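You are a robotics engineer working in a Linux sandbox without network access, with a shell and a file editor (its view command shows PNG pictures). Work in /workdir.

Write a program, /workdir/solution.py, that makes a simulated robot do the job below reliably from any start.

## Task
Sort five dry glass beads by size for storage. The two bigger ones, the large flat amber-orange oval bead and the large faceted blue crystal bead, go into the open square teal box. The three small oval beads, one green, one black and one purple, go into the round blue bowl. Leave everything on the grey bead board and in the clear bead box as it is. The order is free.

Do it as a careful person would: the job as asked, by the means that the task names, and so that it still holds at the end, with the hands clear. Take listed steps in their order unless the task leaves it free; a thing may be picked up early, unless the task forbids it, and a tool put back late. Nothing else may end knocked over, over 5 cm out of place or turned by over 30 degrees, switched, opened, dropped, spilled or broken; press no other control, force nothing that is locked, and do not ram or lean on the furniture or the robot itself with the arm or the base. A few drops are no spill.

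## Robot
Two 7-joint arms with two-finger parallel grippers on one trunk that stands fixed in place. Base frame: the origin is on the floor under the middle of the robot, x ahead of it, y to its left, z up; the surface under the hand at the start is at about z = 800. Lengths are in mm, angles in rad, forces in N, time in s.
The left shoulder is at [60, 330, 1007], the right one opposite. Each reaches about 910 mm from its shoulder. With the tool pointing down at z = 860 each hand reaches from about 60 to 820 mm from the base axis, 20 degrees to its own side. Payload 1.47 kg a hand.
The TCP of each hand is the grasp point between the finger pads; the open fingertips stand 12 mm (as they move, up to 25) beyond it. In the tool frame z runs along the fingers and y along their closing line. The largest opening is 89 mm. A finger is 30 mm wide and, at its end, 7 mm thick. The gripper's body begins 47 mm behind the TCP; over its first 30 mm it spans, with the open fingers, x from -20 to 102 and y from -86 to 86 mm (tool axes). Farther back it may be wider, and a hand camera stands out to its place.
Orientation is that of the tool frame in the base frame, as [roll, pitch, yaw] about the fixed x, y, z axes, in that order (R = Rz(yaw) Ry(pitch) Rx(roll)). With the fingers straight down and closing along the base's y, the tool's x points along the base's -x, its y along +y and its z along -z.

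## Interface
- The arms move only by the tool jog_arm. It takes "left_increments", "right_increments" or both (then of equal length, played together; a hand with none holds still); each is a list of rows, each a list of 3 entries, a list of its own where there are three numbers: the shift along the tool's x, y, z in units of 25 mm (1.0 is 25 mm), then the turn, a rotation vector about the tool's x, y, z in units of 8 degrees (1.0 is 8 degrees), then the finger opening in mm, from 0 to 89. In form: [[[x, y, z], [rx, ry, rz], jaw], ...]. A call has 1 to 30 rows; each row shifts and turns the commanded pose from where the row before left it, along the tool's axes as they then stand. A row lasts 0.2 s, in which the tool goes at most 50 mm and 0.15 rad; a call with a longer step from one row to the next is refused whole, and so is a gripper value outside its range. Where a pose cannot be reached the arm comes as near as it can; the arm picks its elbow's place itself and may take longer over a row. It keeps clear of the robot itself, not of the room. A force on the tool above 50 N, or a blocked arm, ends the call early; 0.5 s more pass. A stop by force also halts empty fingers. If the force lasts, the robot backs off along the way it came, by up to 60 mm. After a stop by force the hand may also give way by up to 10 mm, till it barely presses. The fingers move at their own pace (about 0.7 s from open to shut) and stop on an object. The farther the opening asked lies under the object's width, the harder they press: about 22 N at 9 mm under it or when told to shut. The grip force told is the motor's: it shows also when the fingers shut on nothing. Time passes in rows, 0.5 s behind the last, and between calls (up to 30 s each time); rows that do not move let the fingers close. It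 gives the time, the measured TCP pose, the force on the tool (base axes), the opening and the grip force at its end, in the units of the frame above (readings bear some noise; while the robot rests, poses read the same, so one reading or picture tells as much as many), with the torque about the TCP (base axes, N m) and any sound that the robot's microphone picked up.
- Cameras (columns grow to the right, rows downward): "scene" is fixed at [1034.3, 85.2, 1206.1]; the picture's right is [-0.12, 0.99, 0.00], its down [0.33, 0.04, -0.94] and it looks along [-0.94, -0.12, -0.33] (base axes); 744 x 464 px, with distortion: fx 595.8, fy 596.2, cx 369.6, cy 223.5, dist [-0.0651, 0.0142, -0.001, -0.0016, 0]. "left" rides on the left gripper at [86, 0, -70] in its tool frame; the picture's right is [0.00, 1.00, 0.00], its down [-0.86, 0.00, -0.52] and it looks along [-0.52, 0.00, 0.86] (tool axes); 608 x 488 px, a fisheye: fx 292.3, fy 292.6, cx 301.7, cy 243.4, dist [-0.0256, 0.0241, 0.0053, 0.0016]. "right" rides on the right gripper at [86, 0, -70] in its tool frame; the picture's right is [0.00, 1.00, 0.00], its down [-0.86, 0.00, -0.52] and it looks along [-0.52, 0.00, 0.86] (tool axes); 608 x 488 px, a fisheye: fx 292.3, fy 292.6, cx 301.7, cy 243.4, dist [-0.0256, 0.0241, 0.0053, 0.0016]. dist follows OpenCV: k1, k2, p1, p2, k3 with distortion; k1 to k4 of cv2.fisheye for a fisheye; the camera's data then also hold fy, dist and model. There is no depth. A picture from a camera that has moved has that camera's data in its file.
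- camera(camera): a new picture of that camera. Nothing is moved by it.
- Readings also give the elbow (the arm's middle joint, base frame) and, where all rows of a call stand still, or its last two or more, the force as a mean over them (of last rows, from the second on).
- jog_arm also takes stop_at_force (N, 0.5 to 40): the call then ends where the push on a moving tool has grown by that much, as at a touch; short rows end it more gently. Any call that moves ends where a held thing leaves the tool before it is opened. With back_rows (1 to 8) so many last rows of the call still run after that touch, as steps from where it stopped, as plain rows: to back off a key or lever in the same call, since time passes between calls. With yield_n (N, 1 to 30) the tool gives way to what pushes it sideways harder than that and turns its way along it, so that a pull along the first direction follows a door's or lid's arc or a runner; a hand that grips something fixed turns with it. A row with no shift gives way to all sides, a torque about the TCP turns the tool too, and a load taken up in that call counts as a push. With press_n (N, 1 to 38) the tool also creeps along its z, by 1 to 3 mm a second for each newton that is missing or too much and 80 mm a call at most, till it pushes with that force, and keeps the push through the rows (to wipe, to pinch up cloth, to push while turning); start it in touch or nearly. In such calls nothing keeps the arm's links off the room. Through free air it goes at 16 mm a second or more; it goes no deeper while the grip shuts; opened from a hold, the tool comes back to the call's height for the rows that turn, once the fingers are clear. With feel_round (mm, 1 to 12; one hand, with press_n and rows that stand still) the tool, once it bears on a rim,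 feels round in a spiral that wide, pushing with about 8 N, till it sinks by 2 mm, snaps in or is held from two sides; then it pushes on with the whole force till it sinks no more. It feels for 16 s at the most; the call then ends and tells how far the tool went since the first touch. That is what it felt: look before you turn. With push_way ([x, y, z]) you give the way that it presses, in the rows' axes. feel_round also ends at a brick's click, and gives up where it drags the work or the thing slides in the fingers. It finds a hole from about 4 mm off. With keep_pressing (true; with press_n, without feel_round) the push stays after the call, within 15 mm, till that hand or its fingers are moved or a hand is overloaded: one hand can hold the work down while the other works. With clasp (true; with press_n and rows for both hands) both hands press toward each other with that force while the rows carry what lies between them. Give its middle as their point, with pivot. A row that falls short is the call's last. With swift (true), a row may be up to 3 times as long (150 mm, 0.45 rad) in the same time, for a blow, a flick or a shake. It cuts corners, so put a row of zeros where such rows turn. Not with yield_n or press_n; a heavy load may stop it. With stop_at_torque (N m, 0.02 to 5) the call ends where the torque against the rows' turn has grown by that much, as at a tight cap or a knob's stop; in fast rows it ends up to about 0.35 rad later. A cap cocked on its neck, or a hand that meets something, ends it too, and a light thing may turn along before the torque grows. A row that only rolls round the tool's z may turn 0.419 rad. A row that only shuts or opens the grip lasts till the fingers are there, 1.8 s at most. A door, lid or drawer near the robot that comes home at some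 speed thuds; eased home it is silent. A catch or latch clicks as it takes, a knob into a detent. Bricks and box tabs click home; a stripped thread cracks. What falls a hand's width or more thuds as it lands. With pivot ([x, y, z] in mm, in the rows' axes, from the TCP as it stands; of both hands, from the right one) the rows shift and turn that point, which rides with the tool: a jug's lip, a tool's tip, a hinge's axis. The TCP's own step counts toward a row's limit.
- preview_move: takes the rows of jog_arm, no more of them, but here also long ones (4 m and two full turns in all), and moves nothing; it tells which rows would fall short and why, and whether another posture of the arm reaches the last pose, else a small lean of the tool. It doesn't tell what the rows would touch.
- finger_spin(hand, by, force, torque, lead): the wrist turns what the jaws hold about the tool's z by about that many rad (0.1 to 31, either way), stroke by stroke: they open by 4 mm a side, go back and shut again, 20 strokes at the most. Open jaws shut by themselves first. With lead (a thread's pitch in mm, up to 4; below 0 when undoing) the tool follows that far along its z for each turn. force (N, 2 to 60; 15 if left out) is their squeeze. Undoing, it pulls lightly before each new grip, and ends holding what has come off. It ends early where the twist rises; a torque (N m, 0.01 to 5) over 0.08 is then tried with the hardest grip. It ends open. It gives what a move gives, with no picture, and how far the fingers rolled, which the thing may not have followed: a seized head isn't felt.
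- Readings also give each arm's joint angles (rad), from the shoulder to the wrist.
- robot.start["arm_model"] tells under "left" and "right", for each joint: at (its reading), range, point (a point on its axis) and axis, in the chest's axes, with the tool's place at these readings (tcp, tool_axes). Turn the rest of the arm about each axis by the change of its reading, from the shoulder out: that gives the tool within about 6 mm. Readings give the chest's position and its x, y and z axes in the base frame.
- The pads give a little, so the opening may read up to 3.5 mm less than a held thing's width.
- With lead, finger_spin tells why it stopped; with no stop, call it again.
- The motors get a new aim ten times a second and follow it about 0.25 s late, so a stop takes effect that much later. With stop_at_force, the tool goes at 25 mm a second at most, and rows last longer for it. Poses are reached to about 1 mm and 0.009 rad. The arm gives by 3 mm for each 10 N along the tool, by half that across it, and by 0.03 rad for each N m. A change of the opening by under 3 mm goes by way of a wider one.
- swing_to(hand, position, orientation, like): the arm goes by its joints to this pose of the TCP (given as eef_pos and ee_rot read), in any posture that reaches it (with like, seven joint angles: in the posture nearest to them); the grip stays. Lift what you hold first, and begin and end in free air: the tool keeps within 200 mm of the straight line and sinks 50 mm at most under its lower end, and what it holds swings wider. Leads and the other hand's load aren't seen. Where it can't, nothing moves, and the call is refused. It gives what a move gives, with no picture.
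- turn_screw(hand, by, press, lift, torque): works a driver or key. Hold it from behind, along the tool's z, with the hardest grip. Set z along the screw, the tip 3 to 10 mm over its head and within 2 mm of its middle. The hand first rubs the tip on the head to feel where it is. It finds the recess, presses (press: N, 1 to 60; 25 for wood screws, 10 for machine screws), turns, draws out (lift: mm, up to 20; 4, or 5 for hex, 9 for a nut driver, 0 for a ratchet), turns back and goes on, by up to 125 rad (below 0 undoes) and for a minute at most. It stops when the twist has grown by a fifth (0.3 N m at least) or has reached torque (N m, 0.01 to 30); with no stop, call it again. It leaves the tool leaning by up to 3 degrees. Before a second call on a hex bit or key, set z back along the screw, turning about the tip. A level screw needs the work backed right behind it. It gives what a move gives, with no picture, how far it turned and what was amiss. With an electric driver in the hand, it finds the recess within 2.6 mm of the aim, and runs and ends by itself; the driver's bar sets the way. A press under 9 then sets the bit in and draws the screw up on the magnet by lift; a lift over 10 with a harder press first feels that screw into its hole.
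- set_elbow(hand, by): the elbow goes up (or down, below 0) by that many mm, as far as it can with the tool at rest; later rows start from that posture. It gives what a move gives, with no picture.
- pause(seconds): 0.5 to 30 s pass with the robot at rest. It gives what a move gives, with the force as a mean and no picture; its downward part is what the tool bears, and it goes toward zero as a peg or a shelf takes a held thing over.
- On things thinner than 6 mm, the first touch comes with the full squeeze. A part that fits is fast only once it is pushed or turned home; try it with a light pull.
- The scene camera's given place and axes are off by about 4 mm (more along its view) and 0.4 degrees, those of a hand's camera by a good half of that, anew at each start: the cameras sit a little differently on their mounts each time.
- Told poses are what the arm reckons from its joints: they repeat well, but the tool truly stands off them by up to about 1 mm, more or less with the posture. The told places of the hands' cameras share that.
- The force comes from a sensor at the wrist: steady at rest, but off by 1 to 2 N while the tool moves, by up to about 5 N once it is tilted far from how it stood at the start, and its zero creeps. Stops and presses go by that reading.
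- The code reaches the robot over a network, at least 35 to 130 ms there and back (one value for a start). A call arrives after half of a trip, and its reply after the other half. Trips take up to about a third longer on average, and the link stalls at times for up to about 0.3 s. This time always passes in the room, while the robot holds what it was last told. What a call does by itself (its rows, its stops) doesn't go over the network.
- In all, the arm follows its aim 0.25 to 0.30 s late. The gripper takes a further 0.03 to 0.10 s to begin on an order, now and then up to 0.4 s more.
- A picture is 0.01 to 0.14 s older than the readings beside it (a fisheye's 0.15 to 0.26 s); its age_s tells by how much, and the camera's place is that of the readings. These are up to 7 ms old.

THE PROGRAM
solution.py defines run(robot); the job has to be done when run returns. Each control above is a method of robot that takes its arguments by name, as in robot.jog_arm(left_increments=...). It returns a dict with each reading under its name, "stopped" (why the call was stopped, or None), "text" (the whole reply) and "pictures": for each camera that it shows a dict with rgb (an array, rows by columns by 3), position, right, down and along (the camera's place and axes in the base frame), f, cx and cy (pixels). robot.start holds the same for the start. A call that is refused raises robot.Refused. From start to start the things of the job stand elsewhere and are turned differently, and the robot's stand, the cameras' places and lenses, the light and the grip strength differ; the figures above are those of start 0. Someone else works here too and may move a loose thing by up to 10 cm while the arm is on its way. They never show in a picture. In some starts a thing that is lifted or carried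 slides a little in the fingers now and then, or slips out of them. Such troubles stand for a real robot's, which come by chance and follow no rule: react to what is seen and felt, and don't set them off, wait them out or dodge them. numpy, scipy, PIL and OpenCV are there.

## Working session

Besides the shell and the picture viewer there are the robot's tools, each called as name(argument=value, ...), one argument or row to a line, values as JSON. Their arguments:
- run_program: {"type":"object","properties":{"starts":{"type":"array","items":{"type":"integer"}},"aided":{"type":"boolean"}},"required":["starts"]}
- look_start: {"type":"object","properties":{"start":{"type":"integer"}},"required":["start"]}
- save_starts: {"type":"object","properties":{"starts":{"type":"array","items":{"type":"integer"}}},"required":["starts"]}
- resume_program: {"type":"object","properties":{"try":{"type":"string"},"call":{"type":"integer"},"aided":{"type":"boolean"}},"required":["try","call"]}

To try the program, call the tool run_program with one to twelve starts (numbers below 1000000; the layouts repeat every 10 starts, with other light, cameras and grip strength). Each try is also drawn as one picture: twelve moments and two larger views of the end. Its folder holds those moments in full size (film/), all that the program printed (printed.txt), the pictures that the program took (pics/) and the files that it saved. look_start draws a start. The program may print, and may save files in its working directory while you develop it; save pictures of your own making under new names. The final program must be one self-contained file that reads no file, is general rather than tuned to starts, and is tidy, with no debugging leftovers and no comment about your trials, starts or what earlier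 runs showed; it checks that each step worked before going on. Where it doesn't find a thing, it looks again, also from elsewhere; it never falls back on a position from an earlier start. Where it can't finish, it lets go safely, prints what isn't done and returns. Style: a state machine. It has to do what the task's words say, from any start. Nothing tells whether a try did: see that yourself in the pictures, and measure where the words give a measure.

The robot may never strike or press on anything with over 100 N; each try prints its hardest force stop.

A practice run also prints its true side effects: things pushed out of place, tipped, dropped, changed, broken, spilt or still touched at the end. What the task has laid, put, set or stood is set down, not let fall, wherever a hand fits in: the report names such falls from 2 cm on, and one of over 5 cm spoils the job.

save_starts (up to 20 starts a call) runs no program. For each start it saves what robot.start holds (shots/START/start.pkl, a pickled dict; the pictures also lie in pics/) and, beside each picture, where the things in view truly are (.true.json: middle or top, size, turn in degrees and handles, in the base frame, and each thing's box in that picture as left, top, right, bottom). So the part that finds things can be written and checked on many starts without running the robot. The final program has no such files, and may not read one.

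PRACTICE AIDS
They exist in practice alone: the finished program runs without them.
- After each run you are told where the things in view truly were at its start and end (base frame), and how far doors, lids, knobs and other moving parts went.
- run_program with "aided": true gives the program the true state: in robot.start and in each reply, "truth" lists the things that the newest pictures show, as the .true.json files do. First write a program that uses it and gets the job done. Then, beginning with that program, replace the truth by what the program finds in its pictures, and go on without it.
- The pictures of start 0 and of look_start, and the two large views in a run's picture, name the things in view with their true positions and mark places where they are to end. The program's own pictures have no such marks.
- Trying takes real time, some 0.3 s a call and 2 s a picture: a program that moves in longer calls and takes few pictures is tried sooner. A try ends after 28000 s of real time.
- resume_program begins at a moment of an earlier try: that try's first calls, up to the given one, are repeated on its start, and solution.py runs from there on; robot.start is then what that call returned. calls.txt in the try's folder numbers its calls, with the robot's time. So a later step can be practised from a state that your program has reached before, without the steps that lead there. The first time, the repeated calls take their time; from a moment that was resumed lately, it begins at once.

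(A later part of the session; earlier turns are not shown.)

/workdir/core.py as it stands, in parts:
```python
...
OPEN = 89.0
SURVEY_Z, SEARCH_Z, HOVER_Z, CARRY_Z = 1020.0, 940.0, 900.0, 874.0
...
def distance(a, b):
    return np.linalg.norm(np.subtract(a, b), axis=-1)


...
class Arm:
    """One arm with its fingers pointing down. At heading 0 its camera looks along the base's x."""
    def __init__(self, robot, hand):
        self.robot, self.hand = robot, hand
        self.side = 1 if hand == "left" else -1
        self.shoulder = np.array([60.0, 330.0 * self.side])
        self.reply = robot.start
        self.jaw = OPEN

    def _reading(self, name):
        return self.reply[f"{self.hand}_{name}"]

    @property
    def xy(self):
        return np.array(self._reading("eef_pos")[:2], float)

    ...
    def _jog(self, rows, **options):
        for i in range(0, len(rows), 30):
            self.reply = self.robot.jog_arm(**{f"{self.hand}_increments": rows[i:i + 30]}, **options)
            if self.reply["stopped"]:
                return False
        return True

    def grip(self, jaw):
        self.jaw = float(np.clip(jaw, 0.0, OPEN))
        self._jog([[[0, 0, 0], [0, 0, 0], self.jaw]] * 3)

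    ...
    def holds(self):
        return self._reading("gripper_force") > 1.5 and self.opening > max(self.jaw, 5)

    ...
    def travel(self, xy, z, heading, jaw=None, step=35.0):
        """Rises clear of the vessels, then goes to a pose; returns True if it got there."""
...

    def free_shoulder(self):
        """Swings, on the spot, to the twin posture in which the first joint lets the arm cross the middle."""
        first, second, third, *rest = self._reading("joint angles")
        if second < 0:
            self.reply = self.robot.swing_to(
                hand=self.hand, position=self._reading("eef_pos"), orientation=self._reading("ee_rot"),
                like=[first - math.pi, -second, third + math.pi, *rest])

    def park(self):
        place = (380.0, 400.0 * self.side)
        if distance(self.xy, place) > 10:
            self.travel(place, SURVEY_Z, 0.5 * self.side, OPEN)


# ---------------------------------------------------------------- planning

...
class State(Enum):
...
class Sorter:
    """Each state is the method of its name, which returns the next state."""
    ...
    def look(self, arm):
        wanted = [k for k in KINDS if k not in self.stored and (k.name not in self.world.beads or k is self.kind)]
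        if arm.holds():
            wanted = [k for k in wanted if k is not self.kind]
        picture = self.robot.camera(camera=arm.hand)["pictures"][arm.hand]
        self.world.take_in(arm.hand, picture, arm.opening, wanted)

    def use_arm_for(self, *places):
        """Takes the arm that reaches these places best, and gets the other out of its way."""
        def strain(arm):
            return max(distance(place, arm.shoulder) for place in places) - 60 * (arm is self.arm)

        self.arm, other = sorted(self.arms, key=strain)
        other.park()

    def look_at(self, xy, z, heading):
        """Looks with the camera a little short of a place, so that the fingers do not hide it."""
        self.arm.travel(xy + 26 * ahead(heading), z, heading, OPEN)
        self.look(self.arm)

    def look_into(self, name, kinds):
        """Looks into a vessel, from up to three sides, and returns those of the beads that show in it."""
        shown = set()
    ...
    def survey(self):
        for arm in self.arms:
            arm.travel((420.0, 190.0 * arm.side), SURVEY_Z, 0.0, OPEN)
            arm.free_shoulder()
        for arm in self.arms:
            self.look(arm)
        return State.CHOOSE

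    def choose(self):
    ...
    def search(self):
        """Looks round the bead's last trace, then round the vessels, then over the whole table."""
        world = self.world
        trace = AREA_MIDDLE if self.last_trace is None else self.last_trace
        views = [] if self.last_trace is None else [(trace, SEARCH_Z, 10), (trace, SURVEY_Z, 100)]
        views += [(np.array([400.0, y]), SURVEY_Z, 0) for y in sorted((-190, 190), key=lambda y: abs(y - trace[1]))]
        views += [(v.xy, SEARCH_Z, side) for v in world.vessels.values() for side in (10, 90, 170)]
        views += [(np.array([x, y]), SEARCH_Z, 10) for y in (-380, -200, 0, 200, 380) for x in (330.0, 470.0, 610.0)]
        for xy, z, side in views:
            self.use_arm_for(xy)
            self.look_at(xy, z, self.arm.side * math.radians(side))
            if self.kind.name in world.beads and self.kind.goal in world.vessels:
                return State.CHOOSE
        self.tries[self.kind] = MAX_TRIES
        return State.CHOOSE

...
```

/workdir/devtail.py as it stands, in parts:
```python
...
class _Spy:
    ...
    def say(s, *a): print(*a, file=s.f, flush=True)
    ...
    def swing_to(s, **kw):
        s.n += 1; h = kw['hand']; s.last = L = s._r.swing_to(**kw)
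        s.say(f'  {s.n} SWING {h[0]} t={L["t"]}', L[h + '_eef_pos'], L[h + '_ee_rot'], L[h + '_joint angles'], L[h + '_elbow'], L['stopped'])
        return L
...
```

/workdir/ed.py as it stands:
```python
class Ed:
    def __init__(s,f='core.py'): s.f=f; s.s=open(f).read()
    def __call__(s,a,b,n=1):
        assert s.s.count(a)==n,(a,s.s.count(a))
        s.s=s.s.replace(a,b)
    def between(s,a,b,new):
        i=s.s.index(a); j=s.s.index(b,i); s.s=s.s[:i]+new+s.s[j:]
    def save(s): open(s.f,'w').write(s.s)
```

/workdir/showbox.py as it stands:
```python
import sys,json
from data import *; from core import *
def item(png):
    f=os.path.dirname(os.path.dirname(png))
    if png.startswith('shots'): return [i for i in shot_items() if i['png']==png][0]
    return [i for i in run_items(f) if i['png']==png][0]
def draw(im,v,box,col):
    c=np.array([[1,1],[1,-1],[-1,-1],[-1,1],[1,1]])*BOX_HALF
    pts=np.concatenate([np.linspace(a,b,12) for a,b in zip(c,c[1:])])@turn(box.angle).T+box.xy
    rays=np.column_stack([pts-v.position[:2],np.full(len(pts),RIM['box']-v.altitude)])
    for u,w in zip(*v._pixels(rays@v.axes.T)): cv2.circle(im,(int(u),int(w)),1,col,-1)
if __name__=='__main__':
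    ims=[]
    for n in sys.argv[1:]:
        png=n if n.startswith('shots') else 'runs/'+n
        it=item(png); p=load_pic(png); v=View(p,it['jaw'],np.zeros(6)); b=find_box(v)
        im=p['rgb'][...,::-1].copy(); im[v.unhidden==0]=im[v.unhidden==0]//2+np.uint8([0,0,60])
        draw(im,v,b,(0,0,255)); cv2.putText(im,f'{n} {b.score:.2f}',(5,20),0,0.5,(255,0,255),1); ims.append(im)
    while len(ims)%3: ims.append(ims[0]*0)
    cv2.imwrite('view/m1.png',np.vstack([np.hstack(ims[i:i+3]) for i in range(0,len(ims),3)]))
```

run_program(
  starts=[12,11],
  aided=true,
)

```text
start 12: the program crashed; ended at 13 s after 6 calls; force stops 0; side effects: none; picture: runs/009_start12/film.png
truly, at the start (base frame, mm): faceted crystal bead middle [617.0, 270.0, 807.0], turned -171.0 degrees; gift box middle [575.0, -6.0, 816.0], turned 84.0 degrees; flat oval glass bead middle [425.0, 231.0, 804.0], turned 86.0 degrees; oval bead middle [614.0, -179.0, 805.0], turned -103.0 degrees; bead bowl middle [445.0, 53.0, 821.0], turned -110.0 degrees; oval bead middle [453.0, -217.0, 805.0], turned -94.0 degrees; oval bead middle [566.0, -284.0, 805.0], turned 125.0 degrees; resin pendant middle [675.0, -447.0, 808.0], turned -90.0 degrees; resin pendant middle [725.0, -447.0, 808.0], turned -90.0 degrees; pewter blank middle [675.0, -505.0, 806.0], turned -90.0 degrees; packet of two rings middle [786.0, -111.0, 817.0], turned -138.0 degrees
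truly, at the end (base frame, mm): faceted crystal bead middle [617.0, 270.0, 807.0], turned -171.0 degrees; gift box middle [575.0, -6.0, 816.0], turned 84.0 degrees; flat oval glass bead middle [425.0, 231.0, 804.0], turned 86.0 degrees; oval bead middle [614.0, -179.0, 805.0], turned -103.0 degrees; bead bowl middle [445.0, 53.0, 821.0], turned -110.0 degrees; oval bead middle [453.0, -217.0, 805.0], turned -94.0 degrees; oval bead middle [566.0, -284.0, 805.0], turned 125.0 degrees; resin pendant middle [675.0, -447.0, 808.0], turned -90.0 degrees; head pin middle [738.0, 0.0, 812.0], turned 105.0 degrees; packet of two rings middle [786.0, -111.0, 817.0], turned -138.0 degrees; foil glass bead middle [747.0, 18.0, 809.0], turned -98.0 degrees; heart bead middle [756.0, 31.0, 806.0], turned -82.0 degrees; flower glass bead middle [744.0, 4.0, 808.0], turned 18.0 degrees; silver cuff middle [722.0, 435.0, 816.0], turned 180.0 degrees; long packet of beads middle [803.0, 161.0, 803.0], turned -87.0 degrees; bronze coin bead middle [764.0, 15.0, 806.0], turned -115.0 degrees
Traceback (most recent call last):
  File "solution.py", line 1100, in run
    S.run()
    ~~~~~^^
  File "solution.py", line 795, in run
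    state = getattr(self, state.name.lower())()
  File "solution.py", line 1086, in g
    return f()
  File "solution.py", line 889, in search
    self.use_arm_for(xy)
    ~~~~~~~~~~~~~~~~^^^^
  File "solution.py", line 1109, in _use
    self.arm = self.arms[0] if self.robot.start['left_eef_pos'][1] * 0 == 0 and self.world.vessels['box'].xy[0] > 500 else self.arms[1]
                                                                                ~~~~~~~~~~~~~~~~~~^^^^^^^
KeyError: 'box'

start 11: the program crashed; ended at 13 s after 6 calls; force stops 0; side effects: none; picture: runs/009_start11/film.png
truly, at the start (base frame, mm): faceted crystal bead middle [491.0, 224.0, 807.0], turned 36.0 degrees; gift box middle [305.0, 223.0, 816.0], turned -143.0 degrees; flat oval glass bead middle [421.0, 221.0, 804.0], turned 99.0 degrees; oval bead middle [461.0, -134.0, 805.0], turned 139.0 degrees; bead bowl middle [359.0, 66.0, 821.0], turned 179.0 degrees; oval bead middle [397.0, -122.0, 805.0], turned -96.0 degrees; oval bead middle [447.0, -288.0, 805.0], turned -27.0 degrees; resin pendant middle [575.0, -347.0, 808.0], turned -90.0 degrees; head pin middle [638.0, 100.0, 812.0], turned 105.0 degrees; flower glass bead middle [644.0, 104.0, 808.0], turned 18.0 degrees; foil glass bead middle [648.0, 118.0, 809.0], turned -98.0 degrees; packet of two rings middle [686.0, -11.0, 817.0], turned -138.0 degrees; bronze coin bead middle [664.0, 115.0, 806.0], turned -115.0 degrees; resin pendant middle [625.0, -347.0, 808.0], turned -90.0 degrees; barrel bead middle [711.0, -127.0, 807.0], turned -20.0 degrees
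truly, at the end (base frame, mm): faceted crystal bead middle [491.0, 224.0, 807.0], turned 36.0 degrees; gift box middle [305.0, 223.0, 816.0], turned -143.0 degrees; flat oval glass bead middle [421.0, 221.0, 804.0], turned 99.0 degrees; oval bead middle [461.0, -134.0, 805.0], turned 139.0 degrees; bead bowl middle [359.0, 66.0, 821.0], turned 179.0 degrees; oval bead middle [397.0, -122.0, 805.0], turned -96.0 degrees; oval bead middle [447.0, -288.0, 805.0], turned -27.0 degrees; resin pendant middle [575.0, -347.0, 808.0], turned -90.0 degrees; head pin middle [638.0, 100.0, 812.0], turned 105.0 degrees; foil glass bead middle [648.0, 118.0, 809.0], turned -98.0 degrees; flower glass bead middle [644.0, 104.0, 808.0], turned 18.0 degrees; bronze coin bead middle [664.0, 115.0, 806.0], turned -115.0 degrees; resin pendant middle [625.0, -347.0, 808.0], turned -90.0 degrees; pewter blank middle [575.0, -405.0, 806.0], turned -90.0 degrees; small heart bead middle [667.0, 101.0, 809.0], turned -20.0 degrees; long packet of beads middle [703.0, 261.0, 803.0], turned -87.0 degrees
Traceback (most recent call last):
  File "solution.py", line 1100, in run
    S.run()
    ~~~~~^^
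  File "solution.py", line 795, in run
    state = getattr(self, state.name.lower())()
  File "solution.py", line 1086, in g
    return f()
  File "solution.py", line 877, in choose
    self.use_arm_for(bead.xy, vessel.xy)
    ~~~~~~~~~~~~~~~~^^^^^^^^^^^^^^^^^^^^
  File "solution.py", line 1109, in _use
    self.arm = self.arms[0] if self.robot.start['left_eef_pos'][1] * 0 == 0 and self.world.vessels['box'].xy[0] > 500 else self.arms[1]
                                                                                ~~~~~~~~~~~~~~~~~~^^^^^^^
KeyError: 'box'
```

```bash
cd /workdir && head -7 runs/009_start12/trace.txt | cut -c1-230; head -7 runs/009_start11/trace.txt | tail -2 | cut -c1-230; cat > force_arm.py <<'E'

def _use(self, *places):
    self.arm = self.arms[0] if self.world.vessels['bowl'].xy[0] > 400 else self.arms[1]
    [a for a in self.arms if a is not self.arm][0].park()
Sorter.use_arm_for = _use
E
cat core.py devtail.py force_arm.py > solution.py; python3 showbox.py 009_start12/pics/$(ls runs/009_start12/pics | grep right.png | tail -1) 009_start12/pics/$(ls runs/009_start12/pics | grep left.png | tail -1) 009_start11/pics/$(ls runs/009_start11/pics | grep left.png | tail -1)
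```

```text
STATE survey None right 
  1 r t=1.0 [419.7, -190.8, 1020.4] yaw 3.14 w 88.8 g 0.1 q 1.6 -0.6 -1.0 2.2 -0.5 1.4 -2.3 F -0.3  
  2 SWING r t=5.4 [419.6, -191.1, 1020.6] [3.14, 0.001, 3.14] [-1.508, 0.682, 2.162, 2.171, -0.557, 1.419, -2.272] [114.0, -489.0, 1253.0] None
  3 l t=6.8 [419.5, 190.9, 1019.4] yaw -3.141 w 88.8 g 0.0 q 1.1 -0.4 -0.6 2.2 -0.2 1.3 -2.6 F 0.1  
  4 SWING l t=11.3 [418.8, 190.6, 1019.3] [3.14, -0.002, -3.141] [-1.88, 0.449, 2.393, 2.196, -0.312, 1.3, -2.491] [66.0, 429.0, 1288.1] None
  5 LOOK r black@table(452,-219) s1.00 e2.1; bowl(444,49) s0.96 e4.1; purple@table(565,-285) s1.00 e1.8
  6 LOOK l amber@table(426,230) s1.00 e1.6; black@table(452,-214) s1.00 e3.6; bowl(445,53) s1.13 e0.3
  5 LOOK r amber@table(418,217) s1.00 e5.1; black@table(395,-121) s1.00 e2.2; bowl(358,62) s0.98 e4.1; green@table(460,-132) s1.00 e2.6; purple@table(445,-284) s1.00 e4.4
  6 LOOK l amber@table(424,222) s1.00 e2.7; black@table(400,-118) s0.99 e4.9; bowl(362,69) s1.15 e4.0; crystal@table(495,229) s1.00 e6.5; green@table(465,-132) s1.00 e5.0
```

View /workdir/view/m1.png

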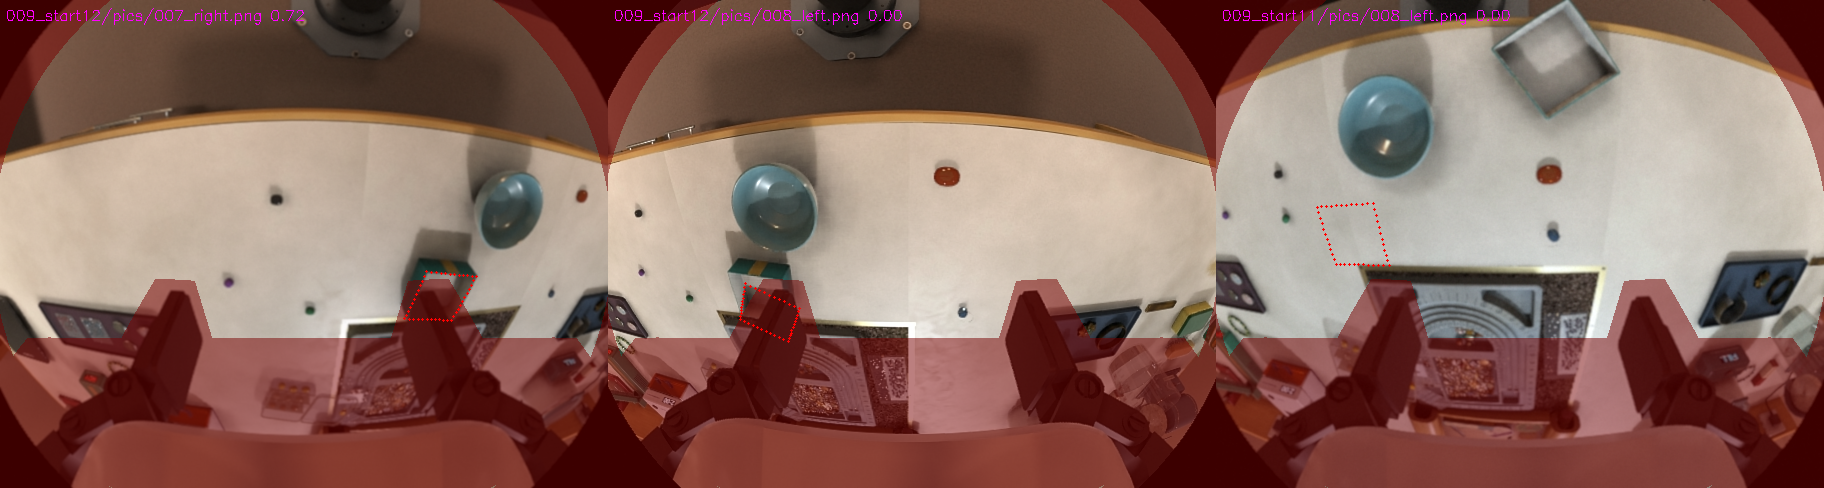

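```bash
cd /workdir && python3 - <<'E'
from ed import Ed
rep=Ed()
rep.between('    def survey(self):','    def choose(self):','''    def survey(self):
        """Each hand looks over its side of the table from two places."""
        for arm in self.arms:
            arm.travel((420.0, 190.0 * arm.side), SURVEY_Z, 0.0, OPEN)
            arm.free_shoulder()
        for arm in self.arms:
            self.look(arm)
            arm.travel((560.0, 150.0 * arm.side), SURVEY_Z, 0.0, OPEN)
            self.look(arm)
        return State.CHOOSE

''')
rep.save()
E
cat core.py devtail.py force_arm.py > solution.py
```

```text
(no output)
```

run_program(
  starts=[12,11],
  aided=true,
)

```text
start 12: the program ran to its end; ended at 261 s after 142 calls; force stops 0; side effects: none; picture: runs/010_start12/film.png
truly, at the start (base frame, mm): faceted crystal bead middle [617.0, 270.0, 807.0], turned -171.0 degrees; gift box middle [575.0, -6.0, 816.0], turned 84.0 degrees; flat oval glass bead middle [425.0, 231.0, 804.0], turned 86.0 degrees; oval bead middle [614.0, -179.0, 805.0], turned -103.0 degrees; bead bowl middle [445.0, 53.0, 821.0], turned -110.0 degrees; oval bead middle [453.0, -217.0, 805.0], turned -94.0 degrees; oval bead middle [566.0, -284.0, 805.0], turned 125.0 degrees; resin pendant middle [675.0, -447.0, 808.0], turned -90.0 degrees; resin pendant middle [725.0, -447.0, 808.0], turned -90.0 degrees; pewter blank middle [675.0, -505.0, 806.0], turned -90.0 degrees; packet of two rings middle [786.0, -111.0, 817.0], turned -138.0 degrees
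truly, at the end (base frame, mm): faceted crystal bead middle [617.0, 270.0, 807.0], turned -171.0 degrees; gift box middle [575.0, -6.0, 816.0], turned 84.0 degrees; flat oval glass bead middle [576.0, 10.0, 808.0], turned 79.0 degrees; oval bead middle [451.0, 65.0, 812.0], turned -97.0 degrees; bead bowl middle [443.0, 52.0, 821.0], turned -113.0 degrees; oval bead middle [440.0, 41.0, 812.0], turned -98.0 degrees; oval bead middle [443.0, 55.0, 814.0], turned -18.0 degrees; resin pendant middle [675.0, -447.0, 808.0], turned -90.0 degrees; flower brooch middle [672.0, 495.0, 810.0], turned -90.0 degrees; pewter blank middle [675.0, -505.0, 806.0], turned -90.0 degrees; repair tray middle [700.0, 500.0, 807.0], turned -90.0 degrees; silver cuff middle [722.0, 435.0, 816.0], turned 180.0 degrees; resin pendant middle [725.0, -447.0, 808.0], turned -90.0 degrees; packet of blue beads middle [700.0, -575.0, 807.0], turned -90.0 degrees; gold bangle middle [700.0, 565.0, 810.0], turned -90.0 degrees; finishing tray middle [700.0, -560.0, 806.0], turned -90.0 degrees
Not done: the crystal bead was not seen in the box.

start 11: the program ran to its end; ended at 258 s after 158 calls; force stops 0; side effects: none; picture: runs/010_start11/film.png
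truly, at the start (base frame, mm): faceted crystal bead middle [491.0, 224.0, 807.0], turned 36.0 degrees; gift box middle [305.0, 223.0, 816.0], turned -143.0 degrees; flat oval glass bead middle [421.0, 221.0, 804.0], turned 99.0 degrees; oval bead middle [461.0, -134.0, 805.0], turned 139.0 degrees; bead bowl middle [359.0, 66.0, 821.0], turned 179.0 degrees; oval bead middle [397.0, -122.0, 805.0], turned -96.0 degrees; oval bead middle [447.0, -288.0, 805.0], turned -27.0 degrees; resin pendant middle [575.0, -347.0, 808.0], turned -90.0 degrees; head pin middle [638.0, 100.0, 812.0], turned 105.0 degrees; flower glass bead middle [644.0, 104.0, 808.0], turned 18.0 degrees; foil glass bead middle [648.0, 118.0, 809.0], turned -98.0 degrees; packet of two rings middle [686.0, -11.0, 817.0], turned -138.0 degrees; bronze coin bead middle [664.0, 115.0, 806.0], turned -115.0 degrees; resin pendant middle [625.0, -347.0, 808.0], turned -90.0 degrees; barrel bead middle [711.0, -127.0, 807.0], turned -20.0 degrees
truly, at the end (base frame, mm): faceted crystal bead middle [297.0, 232.0, 810.0], turned 81.0 degrees; gift box middle [305.0, 223.0, 816.0], turned -143.0 degrees; flat oval glass bead middle [315.0, 210.0, 808.0], turned 129.0 degrees; oval bead middle [371.0, 51.0, 813.0], turned 118.0 degrees; bead bowl middle [362.0, 63.0, 821.0], turned 180.0 degrees; oval bead middle [356.0, 77.0, 812.0], turned -61.0 degrees; oval bead middle [447.0, -288.0, 805.0], turned -27.0 degrees; pewter blank middle [575.0, -405.0, 806.0], turned -90.0 degrees; resin pendant middle [575.0, -347.0, 808.0], turned -90.0 degrees; packet of blue beads middle [600.0, -475.0, 807.0], turned -90.0 degrees; finishing tray middle [600.0, -460.0, 806.0], turned -90.0 degrees; pewter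 blank middle [625.0, -405.0, 806.0], turned -90.0 degrees; resin pendant middle [625.0, -347.0, 808.0], turned -90.0 degrees; packet of pink beads middle [600.0, -550.0, 807.0], turned -90.0 degrees; flower brooch middle [572.0, 595.0, 810.0], turned -90.0 degrees; silver cuff middle [622.0, 535.0, 816.0], turned 180.0 degrees
Not done: the purple bead was not seen in the bowl.
```

```bash
cd /workdir && grep " r t=" runs/010_start12/trace.txt | awk 'NR%6==1' | cut -c1-110; echo; grep " l t=" runs/010_start11/trace.txt | awk 'NR%7==1' | cut -c1-110; sed -n 6,11p runs/010_start11/trace.txt | cut -c1-230;  sed -n 6,11p runs/010_start12/trace.txt | cut -c1-230
```

```text
  1 r t=1.0 [419.8, -190.5, 1019.8] yaw 3.14 w 88.8 g 0.1 q 1.6 -0.6 -1.0 2.2 -0.5 1.4 -2.3 F 0.0  
  17 r t=37.1 [615.0, -179.7, 832.5] yaw 1.302 w 29.7 g 0.1 q -0.4 0.7 0.8 1.7 -0.5 1.0 -0.7 F -0.2  
  23 r t=48.2 [441.3, 32.3, 873.8] yaw 1.302 w 11.7 g 28.1 q -0.1 0.5 0.9 1.9 -0.5 1.0 -0.2 F -0.4  
  31 r t=61.9 [449.4, 64.0, 881.3] yaw 1.304 w 17.1 g 0.1 q 0.0 0.5 0.9 1.8 -0.5 1.0 -0.2 F -0.2  
  40 r t=78.1 [453.5, -217.6, 825.0] yaw 1.744 w 29.7 g 0.1 q -0.4 0.1 0.7 2.5 -0.1 0.7 -1.4 F 0.3 stopped in 
  47 r t=90.0 [447.2, 41.5, 873.7] yaw 1.742 w 12.3 g 28.2 q 0.0 0.4 0.8 1.9 -0.4 1.0 -0.7 F 0.3  
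  54 r t=102.2 [444.0, 27.7, 899.6] yaw 1.571 w 88.5 g 0.0 q 0.0 0.3 0.8 1.9 -0.3 1.0 -0.6 F -0.1  
  63 r t=116.2 [566.0, -284.5, 826.2] yaw 2.096 w 30.0 g 0.1 q -0.5 0.4 0.6 2.1 -0.3 0.8 -1.8 F 0.1  
  71 r t=131.4 [430.2, 58.5, 873.9] yaw 2.622 w 11.7 g 27.8 q 0.1 0.5 0.8 1.9 -0.4 1.0 -1.5 F 0.0  
  78 r t=145.0 [423.8, 230.2, 898.6] yaw 1.569 w 38.7 g 0.1 q 0.7 0.8 0.5 1.1 -0.4 1.3 -0.4 F 0.0  
  86 r t=156.6 [424.2, 230.5, 826.7] yaw 1.571 w 20.7 g 28.1 q 0.7 0.9 0.5 1.2 -0.4 1.1 -0.4 F 0.1  
  94 r t=170.7 [576.2, 9.2, 844.5] yaw 1.454 w 20.7 g 28.3 q 0.2 0.7 0.5 1.5 -0.3 1.0 -0.7 F 0.1  
  101 r t=183.4 [594.5, 138.0, 899.1] yaw 1.568 w 48.3 g 0.1 q 0.6 1.2 0.4 0.4 -0.4 1.6 -0.8 F 0.1  
  107 r t=189.6 [590.6, 143.1, 898.2] yaw 1.579 w 48.3 g 0.0 q 0.7 1.2 0.4 0.4 -0.4 1.6 -0.8 F 0.0  
  113 r t=195.7 [587.0, 149.2, 898.1] yaw 1.588 w 48.3 g 0.1 q 0.7 1.2 0.4 0.4 -0.3 1.6 -0.8 F -0.1  
  122 r t=214.3 [416.8, 46.0, 900.6] yaw 0.171 w 88.5 g 0.1 q 0.5 0.2 0.4 2.0 -0.1 1.0 0.7 F 0.2  
  134 r t=246.4 [468.0, 35.3, 939.7] yaw 2.974 w 88.5 g 0.1 q 0.5 0.3 0.3 1.8 -0.1 1.1 -2.2 F -0.2  

  3 l t=7.0 [419.7, 190.0, 1019.5] yaw 3.141 w 88.8 g 0.1 q 1.1 -0.4 -0.6 2.2 -0.2 1.3 -2.6 F 0.1  
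  18 l t=38.3 [460.9, -133.7, 824.5] yaw -0.962 w 29.5 g 0.1 q -1.6 -0.9 2.1 1.5 0.8 1.2 -0.6 F 0.4 stopped in
  27 l t=51.3 [367.0, 55.2, 873.4] yaw -0.964 w 12.0 g 28.4 q -0.8 -0.5 1.4 2.4 0.6 1.0 -0.7 F 0.3  
  36 l t=66.3 [397.7, -123.7, 874.2] yaw -1.656 w 29.5 g 0.1 q -1.4 -0.7 2.1 1.7 0.6 1.1 -1.1 F 0.2  
  44 l t=79.3 [374.7, -21.8, 873.7] yaw -1.36 w 11.6 g 28.0 q -1.1 -0.5 1.8 2.1 0.6 1.0 -0.9 F -0.1  
  53 l t=92.8 [357.3, 72.7, 881.4] yaw -1.044 w 17.2 g 0.1 q -0.6 -0.5 1.3 2.4 0.6 1.0 -0.8 F 0.3  
  61 l t=103.9 [441.5, -266.9, 899.0] yaw -0.389 w 29.5 g 0.1 q -2.0 -1.3 2.2 0.4 0.9 1.7 0.5 F 0.2  
  68 l t=110.4 [441.5, -266.9, 899.0] yaw -0.389 w 29.5 g 0.1 q -2.0 -1.3 2.2 0.4 0.9 1.7 0.5 F 0.1  
  78 l t=131.2 [363.4, 88.6, 940.6] yaw -1.569 w 88.3 g 0.1 q -1.8 0.3 2.5 2.4 -0.2 1.0 -0.7 F 0.2  
  89 l t=148.6 [358.4, -304.9, 935.0] yaw -2.562 w 88.1 g 0.1 q -2.0 -1.2 2.8 0.4 0.3 1.6 -1.5 F -2.1  
  102 l t=169.5 [636.2, 3.8, 941.0] yaw -2.967 w 88.3 g 0.0 q -2.2 -0.9 2.3 1.0 0.6 1.4 -2.7 F 0.0  
  113 l t=190.0 [421.0, 220.9, 826.2] yaw -1.482 w 39.6 g 0.0 q -2.0 0.1 2.2 2.6 -0.1 0.6 -1.1 F 0.0  
  122 l t=202.1 [314.4, 210.4, 843.2] yaw -0.932 w 20.9 g 28.0 q -2.2 0.5 2.6 2.9 -0.4 0.8 -0.2 F 0.4  
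  132 l t=218.1 [492.9, 227.5, 874.4] yaw -1.571 w 48.0 g 0.2 q -2.1 -0.1 2.3 2.3 0.1 0.8 -1.4 F 0.0  
  139 l t=229.0 [493.0, 227.5, 826.2] yaw -1.567 w 20.4 g 5.2 q -2.2 -0.2 2.4 2.3 0.2 0.7 -1.5 F 0.1  
  148 l t=241.1 [295.9, 234.4, 844.1] yaw -0.92 w 20.4 g 9.6 q -2.3 0.6 2.6 2.9 -0.4 0.8 -0.2 F -0.1  
  158 l t=257.5 [380.6, 401.2, 1019.3] yaw -2.641 w 88.8 g 0.0 q -2.0 1.1 2.3 2.3 -0.7 1.7 -2.1 F -0.3  
  5 LOOK r amber@table(418,217) s1.00 e5.1; black@table(395,-121) s1.00 e2.2; bowl(358,62) s0.98 e4.1; green@table(460,-132) s1.00 e2.6; purple@table(445,-284) s1.00 e4.4
  6 r t=15.3 [559.3, -149.9, 1020.8] yaw -3.136 w 88.8 g 0.1 q -2.1 -0.2 2.4 1.7 0.2 1.3 -2.9 F 0.0  
  7 LOOK r black@table(397,-121) s1.00 e1.5; crystal@table(490,226) s0.72 e2.1; green@table(461,-132) s1.00 e2.2; purple@table(448,-283) s1.00 e4.9
  8 LOOK l amber@table(424,221) s1.00 e2.8; black@table(400,-119) s1.00 e4.6; bowl(362,68) s1.16 e3.6; crystal@table(495,229) s1.00 e6.5; green@table(465,-132) s1.00 e4.8
  9 l t=19.1 [560.5, 149.9, 1019.7] yaw 3.138 w 88.8 g 0.1 q -2.0 -0.3 2.2 1.6 0.3 1.3 -3.0 F 0.5  
  10 LOOK l amber@table(423,221) s1.00 e2.1; black@table(401,-119) s1.00 e4.9; crystal@table(495,229) s1.00 e5.9; green@table(466,-132) s1.00 e5.2
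  5 LOOK r black@table(452,-218) s1.00 e1.6; bowl(444,49) s0.96 e4.1; green@table(614,-181) s0.66 e1.7; purple@table(565,-285) s1.00 e1.8
  6 r t=14.7 [559.6, -148.9, 1020.8] yaw -3.141 w 88.8 g 0.1 q -0.7 0.5 1.4 1.6 -0.5 1.4 -2.4 F 0.1  
  7 LOOK r black@table(453,-217) s1.00 e0.2; bowl(446,50) s1.14 e3.2; box(575,-6) s0.96 e0.4; green@table(616,-179) s1.00 e1.7; purple@table(566,-285) s1.00 e0.6
  8 LOOK l amber@table(426,229) s1.00 e1.8; black@table(452,-214) s1.00 e3.0; bowl(445,54) s1.13 e0.6; crystal@table(616,264) s1.00 e5.8
  9 l t=20.0 [560.8, 150.2, 1020.4] yaw -3.137 w 88.8 g 0.0 q -1.9 -0.3 2.1 1.7 0.3 1.3 -3.0 F 0.1  
  10 LOOK l amber@table(426,229) s1.00 e2.1; bowl(446,52) s1.20 e1.5; box(575,-8) s0.72 e2.3; crystal@table(617,265) s1.00 e5.2; green@table(615,-181) s1.00 e2.0
```

```bash
cd /workdir && python3 - <<'E'
from ed import Ed
rep=Ed()
rep.between('    def free_shoulder(self):','# ---------------------------------------------------------------- planning','''    def overreach(self, xy):
        """How far a place lies beyond the line at which, in the usual posture, the first joint meets its stop."""
        return -self.side * xy[1] - 120 + max(xy[0] - 400, 0) ** 2 / 500

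    def go_to_lookout(self):
        self.travel((420.0, 190.0 * self.side), SURVEY_Z, 0.0, OPEN)
        self.usual_joints = self.usual_joints or list(self._reading("joint angles"))

    def take_posture(self, crossing):
        """Swings the shoulder over to its twin posture, which reaches far across the middle, or back."""
        self.go_to_lookout()
        first, second, third, *rest = self.usual_joints
        self.crossing, self.fell_short = crossing, False
        self.reply = self.robot.swing_to(
            hand=self.hand, position=self._reading("eef_pos"), orientation=self._reading("ee_rot"),
            like=[first - math.pi, -second, third + math.pi, *rest] if crossing else self.usual_joints)

    def park(self):
        place = (380.0, 400.0 * self.side)
        if distance(self.xy, place) > 10:
            self.travel(place, SURVEY_Z, 0.5 * self.side, OPEN)


''')
rep('''        self.shoulder = np.array([60.0, 330.0 * self.side])
''','')
rep('''        self.jaw = OPEN

''','''        self.jaw = OPEN
        self.usual_joints = None
        self.crossing = self.fell_short = False

''')
rep('''                return True
        return False

    def overreach''','''                return True
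        self.fell_short = True
        return False

    def overreach''')
rep.between('    def use_arm_for(self','    def look_at(','''    def use_arm_for(self, *places):
        """Takes the arm and the posture that reach these places, and gets the other arm out of the way."""
        def overreach(arm):
            return max(arm.overreach(place) for place in places)

        if overreach(self.arm) > -30:
            self.arm = min(self.arms, key=overreach)
        for other in self.arms:
            if other is not self.arm:
                other.park()
        crossing = overreach(self.arm) > -25 or self.arm.fell_short and not self.arm.crossing
        if crossing != self.arm.crossing or self.arm.fell_short:
            self.arm.take_posture(crossing)

''')
rep('''            arm.travel((420.0, 190.0 * arm.side), SURVEY_Z, 0.0, OPEN)
            arm.free_shoulder()
''','''            arm.go_to_lookout()
''')
rep('''        views += [(np.array([400.0, y]), SURVEY_Z, 0) for y in sorted((-190, 190), key=lambda y: abs(y - trace[1]))]
''','''        lookouts = np.array([(370.0, 0.0), (540.0, 0.0), (420.0, -270.0), (420.0, 270.0)])
        views += [(xy, SURVEY_Z, 0) for xy in sorted(lookouts, key=lambda xy: distance(xy, trace))]
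''')
rep.save()
E
grep -n "shoulder" core.py; cat core.py devtail.py > solution.py
```

```text
663:        """Swings the shoulder over to its twin posture, which reaches far across the middle, or back."""
```

```bash
cd /workdir && cat > inject.py <<'E'

# ======== development: lets beads fall at random moments, and narrows the usual reach
_rng = np.random.default_rng(); _drops = Counter(); _plain = Arm._jog; _S = []
def _jog(self, rows, **options):
    kind = _S[0].kind
    moving = np.abs(rows[0][0][:2]).max() > 0.05
    if self.holds() and moving and not options and _drops[kind] < 2 and _rng.random() < 0.45:
        _drops[kind] += 1
        k = int(_rng.integers(0, len(rows)))
        rows = [[r[0], r[1], r[2] if i < k else self.opening + 10] for i, r in enumerate(rows[:k + 2])]
        _plain(self, rows); _plain(self, [[[0, 0, 0], [0, 0, 0], self.jaw]] * 3)
        self.robot.say('  DROPPED', kind.name)
        return False
    return _plain(self, rows, **options)
Arm._jog = _jog
_init = Sorter.__init__
def _init2(self, robot): _init(self, robot); _S.append(self)
Sorter.__init__ = _init2
_over = Arm.overreach
Arm.overreach = lambda self, xy: _over(self, xy) + 35
E
cat core.py devtail.py inject.py > solution.py
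```

```text
(no output)
```

run_program(
  starts=[20,22,23,25,26],
  aided=true,
)

```text
start 20: the program ran to its end; ended at 309 s after 162 calls; force stops 0; side effects: none; picture: runs/011_start20/film.png
truly, at the start (base frame, mm): faceted crystal bead middle [406.0, 224.0, 807.0], turned -72.0 degrees; gift box middle [476.0, 62.0, 816.0], turned 172.0 degrees; flat oval glass bead middle [358.0, 185.0, 804.0], turned -109.0 degrees; oval bead middle [506.0, -104.0, 805.0], turned 80.0 degrees; bead bowl middle [352.0, 85.0, 821.0], turned 114.0 degrees; oval bead middle [307.0, -120.0, 805.0], turned -124.0 degrees; oval bead middle [394.0, -232.0, 805.0], turned -117.0 degrees; long packet of beads middle [703.0, 211.0, 803.0], turned -87.0 degrees; bronze coin bead middle [664.0, 65.0, 806.0], turned -115.0 degrees; silver cuff middle [622.0, 485.0, 816.0], turned 180.0 degrees
truly, at the end (base frame, mm): faceted crystal bead middle [473.0, 62.0, 808.0], turned 85.0 degrees; gift box middle [476.0, 62.0, 816.0], turned 172.0 degrees; flat oval glass bead middle [494.0, 65.0, 808.0], turned -86.0 degrees; oval bead middle [358.0, 94.0, 812.0], turned 69.0 degrees; bead bowl middle [353.0, 85.0, 821.0], turned 112.0 degrees; oval bead middle [343.0, 75.0, 812.0], turned 40.0 degrees; oval bead middle [339.0, 90.0, 812.0], turned -31.0 degrees; resin pendant middle [575.0, -397.0, 808.0], turned -90.0 degrees; pewter blank middle [575.0, -455.0, 806.0], turned -90.0 degrees; flower brooch middle [572.0, 545.0, 810.0], turned -90.0 degrees; resin pendant middle [625.0, -397.0, 808.0], turned -90.0 degrees; packet of blue beads middle [600.0, -525.0, 807.0], turned -90.0 degrees; finishing tray middle [600.0, -510.0, 806.0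], turned -90.0 degrees; pewter blank middle [625.0, -455.0, 806.0], turned -90.0 degrees; silver cuff middle [622.0, 485.0, 816.0], turned 180.0 degrees; repair tray middle [600.0, 550.0, 807.0], turned -90.0 degrees
truly, parts that move: bead box lid turns from 0 (shut) to 180 (open) degrees: 180 at the start, 180 to 180 on the way, 180 at the end; cleaner start key slides from 0 (shut) to 2 (open) mm: -0 at the start, -0 to -0 on the way, -0 at the end
Done: the three small beads are in the bowl and the two big ones in the box.

start 22: the program ran to its end; ended at 440 s after 226 calls; force stops 0; side effects: none; picture: runs/011_start22/film.png
truly, at the start (base frame, mm): faceted crystal bead middle [617.0, 270.0, 807.0], turned -171.0 degrees; gift box middle [575.0, -6.0, 816.0], turned 84.0 degrees; flat oval glass bead middle [425.0, 231.0, 804.0], turned 86.0 degrees; oval bead middle [614.0, -179.0, 805.0], turned -103.0 degrees; bead bowl middle [445.0, 53.0, 821.0], turned -110.0 degrees; oval bead middle [453.0, -217.0, 805.0], turned -94.0 degrees; oval bead middle [566.0, -284.0, 805.0], turned 125.0 degrees
truly, at the end (base frame, mm): faceted crystal bead middle [577.0, 12.0, 810.0], turned -119.0 degrees; gift box middle [575.0, -6.0, 816.0], turned 84.0 degrees; flat oval glass bead middle [573.0, -21.0, 808.0], turned -42.0 degrees; oval bead middle [453.0, 69.0, 812.0], turned -104.0 degrees; bead bowl middle [447.0, 55.0, 821.0], turned -111.0 degrees; oval bead middle [448.0, 43.0, 812.0], turned 92.0 degrees; oval bead middle [443.0, 54.0, 814.0], turned 73.0 degrees; resin pendant middle [675.0, -447.0, 808.0], turned -90.0 degrees; flower brooch middle [672.0, 495.0, 810.0], turned -90.0 degrees; pewter blank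 middle [675.0, -505.0, 806.0], turned -90.0 degrees; repair tray middle [700.0, 500.0, 807.0], turned -90.0 degrees; silver cuff middle [722.0, 435.0, 816.0], turned 180.0 degrees; resin pendant middle [725.0, -447.0, 808.0], turned -90.0 degrees; gold bangle middle [700.0, 565.0, 810.0], turned -90.0 degrees; packet of blue beads middle [700.0, -575.0, 807.0], turned -90.0 degrees; finishing tray middle [700.0, -560.0, 806.0], turned -90.0 degrees
Done: the three small beads are in the bowl and the two big ones in the box.

start 23: the program ran to its end; ended at 384 s after 190 calls; force stops 0; side effects: none; picture: runs/011_start23/film.png
truly, at the start (base frame, mm): faceted crystal bead middle [571.0, 242.0, 807.0], turned -25.0 degrees; gift box middle [403.0, 2.0, 816.0], turned -24.0 degrees; flat oval glass bead middle [405.0, 262.0, 804.0], turned 170.0 degrees; oval bead middle [475.0, -106.0, 805.0], turned -81.0 degrees; bead bowl middle [535.0, 19.0, 821.0], turned -11.0 degrees; oval bead middle [418.0, -127.0, 805.0], turned 34.0 degrees; oval bead middle [470.0, -283.0, 805.0], turned -71.0 degrees
truly, at the end (base frame, mm): faceted crystal bead middle [409.0, 13.0, 810.0], turned 41.0 degrees; gift box middle [403.0, 2.0, 816.0], turned -24.0 degrees; flat oval glass bead middle [396.0, -11.0, 808.0], turned -119.0 degrees; oval bead middle [541.0, 37.0, 813.0], turned -113.0 degrees; bead bowl middle [539.0, 52.0, 821.0], turned -12.0 degrees; oval bead middle [542.0, 71.0, 812.0], turned -113.0 degrees; oval bead middle [528.0, 61.0, 812.0], turned 159.0 degrees; resin pendant middle [625.0, -397.0, 808.0], turned -90.0 degrees; pewter blank middle [625.0, -455.0, 806.0], turned -90.0 degrees; flower brooch middle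 [622.0, 545.0, 810.0], turned -90.0 degrees; packet of blue beads middle [650.0, -525.0, 807.0], turned -90.0 degrees; resin pendant middle [675.0, -397.0, 808.0], turned -90.0 degrees; finishing tray middle [650.0, -510.0, 806.0], turned -90.0 degrees; pewter blank middle [675.0, -455.0, 806.0], turned -90.0 degrees; silver cuff middle [672.0, 485.0, 816.0], turned -180.0 degrees; repair tray middle [650.0, 550.0, 807.0], turned -90.0 degrees
Done: the three small beads are in the bowl and the two big ones in the box.

start 25: the program ran to its end; ended at 639 s after 317 calls; force stops 0; side effects: pin was pushed out of place; picture: runs/011_start25/film.png
truly, at the start (base frame, mm): faceted crystal bead middle [630.0, 275.0, 807.0], turned 41.0 degrees; gift box middle [426.0, 92.0, 816.0], turned 39.0 degrees; flat oval glass bead middle [564.0, 290.0, 804.0], turned -71.0 degrees; oval bead middle [580.0, -150.0, 805.0], turned -90.0 degrees; bead bowl middle [584.0, -46.0, 821.0], turned 12.0 degrees; oval bead middle [506.0, -166.0, 805.0], turned 78.0 degrees; oval bead middle [627.0, -297.0, 805.0], turned 36.0 degrees
truly, at the end (base frame, mm): faceted crystal bead middle [434.0, 80.0, 810.0], turned 77.0 degrees; gift box middle [426.0, 92.0, 816.0], turned 39.0 degrees; flat oval glass bead middle [634.0, -46.0, 804.0], turned -162.0 degrees; oval bead middle [540.0, -76.0, 805.0], turned 102.0 degrees; bead bowl middle [572.0, -30.0, 821.0], turned 8.0 degrees; oval bead middle [573.0, -46.0, 812.0], turned 73.0 degrees; oval bead middle [585.0, -115.0, 805.0], turned -178.0 degrees; resin pendant middle [675.0, -397.0, 808.0], turned -90.0 degrees; pewter blank middle [675.0, -455.0, 806.0], turned -90.0 degrees; flower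 brooch middle [672.0, 545.0, 810.0], turned -90.0 degrees; packet of blue beads middle [700.0, -525.0, 807.0], turned -90.0 degrees; finishing tray middle [700.0, -510.0, 806.0], turned -90.0 degrees; resin pendant middle [725.0, -397.0, 808.0], turned -90.0 degrees; silver cuff middle [722.0, 485.0, 816.0], turned 180.0 degrees; pewter blank middle [725.0, -455.0, 806.0], turned -90.0 degrees; repair tray middle [700.0, 550.0, 807.0], turned -90.0 degrees
truly, parts that move: cleaner start key slides from 0 (shut) to 2 (open) mm: -0 at the start, -0 to -0 on the way, -0 at the end
Not done: the green bead was not seen in the bowl.
Not done: the purple bead was not seen in the bowl.
Not done: the amber bead was not seen in the box.

start 26: the program ran to its end; ended at 437 s after 226 calls; force stops 0; side effects: none; picture: runs/011_start26/film.png
truly, at the start (base frame, mm): faceted crystal bead middle [470.0, 201.0, 807.0], turned -118.0 degrees; gift box middle [310.0, -45.0, 816.0], turned 170.0 degrees; flat oval glass bead middle [296.0, 152.0, 804.0], turned 69.0 degrees; oval bead middle [444.0, -193.0, 805.0], turned -122.0 degrees; bead bowl middle [417.0, 84.0, 821.0], turned 39.0 degrees; oval bead middle [374.0, -215.0, 805.0], turned 12.0 degrees; oval bead middle [462.0, -368.0, 805.0], turned 92.0 degrees; packet of two rings middle [686.0, -111.0, 817.0], turned -138.0 degrees; resin pendant middle [575.0, -447.0, 808.0], turned -90.0 degrees; head pin middle [638.0, 0.0, 812.0], turned 105.0 degrees; resin pendant middle [625.0, -447.0, 808.0], turned -90.0 degrees; small bag of spacers middle [719.0, -95.0, 818.0], turned 180.0 degrees; pewter blank middle [575.0, -505.0, 806.0], turned -90.0 degrees; bronze coin bead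 middle [664.0, 15.0, 806.0], turned -115.0 degrees; hinged bead box middle [759.0, -219.0, 815.0], turned -106.0 degrees; empty earring card middle [750.0, -96.0, 816.0], turned -91.0 degrees
truly, at the end (base frame, mm): faceted crystal bead middle [317.0, -149.0, 810.0], turned 7.0 degrees; gift box middle [320.0, -133.0, 816.0], turned 164.0 degrees; flat oval glass bead middle [323.0, -119.0, 808.0], turned 76.0 degrees; oval bead middle [427.0, 92.0, 813.0], turned -144.0 degrees; bead bowl middle [417.0, 84.0, 821.0], turned 39.0 degrees; oval bead middle [404.0, 78.0, 814.0], turned -58.0 degrees; oval bead middle [424.0, 74.0, 812.0], turned 116.0 degrees; resin pendant middle [575.0, -447.0, 808.0], turned -90.0 degrees; flower brooch middle [572.0, 495.0, 810.0], turned -90.0 degrees; pewter blank middle [575.0, -505.0, 806.0], turned -90.0 degrees; silver cuff middle [622.0, 435.0, 816.0], turned 180.0 degrees; repair tray middle [600.0, 500.0, 807.0], turned -90.0 degrees; resin pendant middle [625.0, -447.0, 808.0], turned -90.0 degrees; pewter blank middle [625.0, -505.0, 806.0], turned -90.0 degrees; gold bangle middle [600.0, 565.0, 810.0], turned -90.0 degrees; finishing tray middle [600.0, -560.0, 806.0], turned -90.0 degrees
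truly, parts that move: bead box lid turns from 0 (shut) to 180 (open) degrees: 180 at the start, 180 to 180 on the way, 180 at the end
Done: the three small beads are in the bowl and the two big ones in the box.
```

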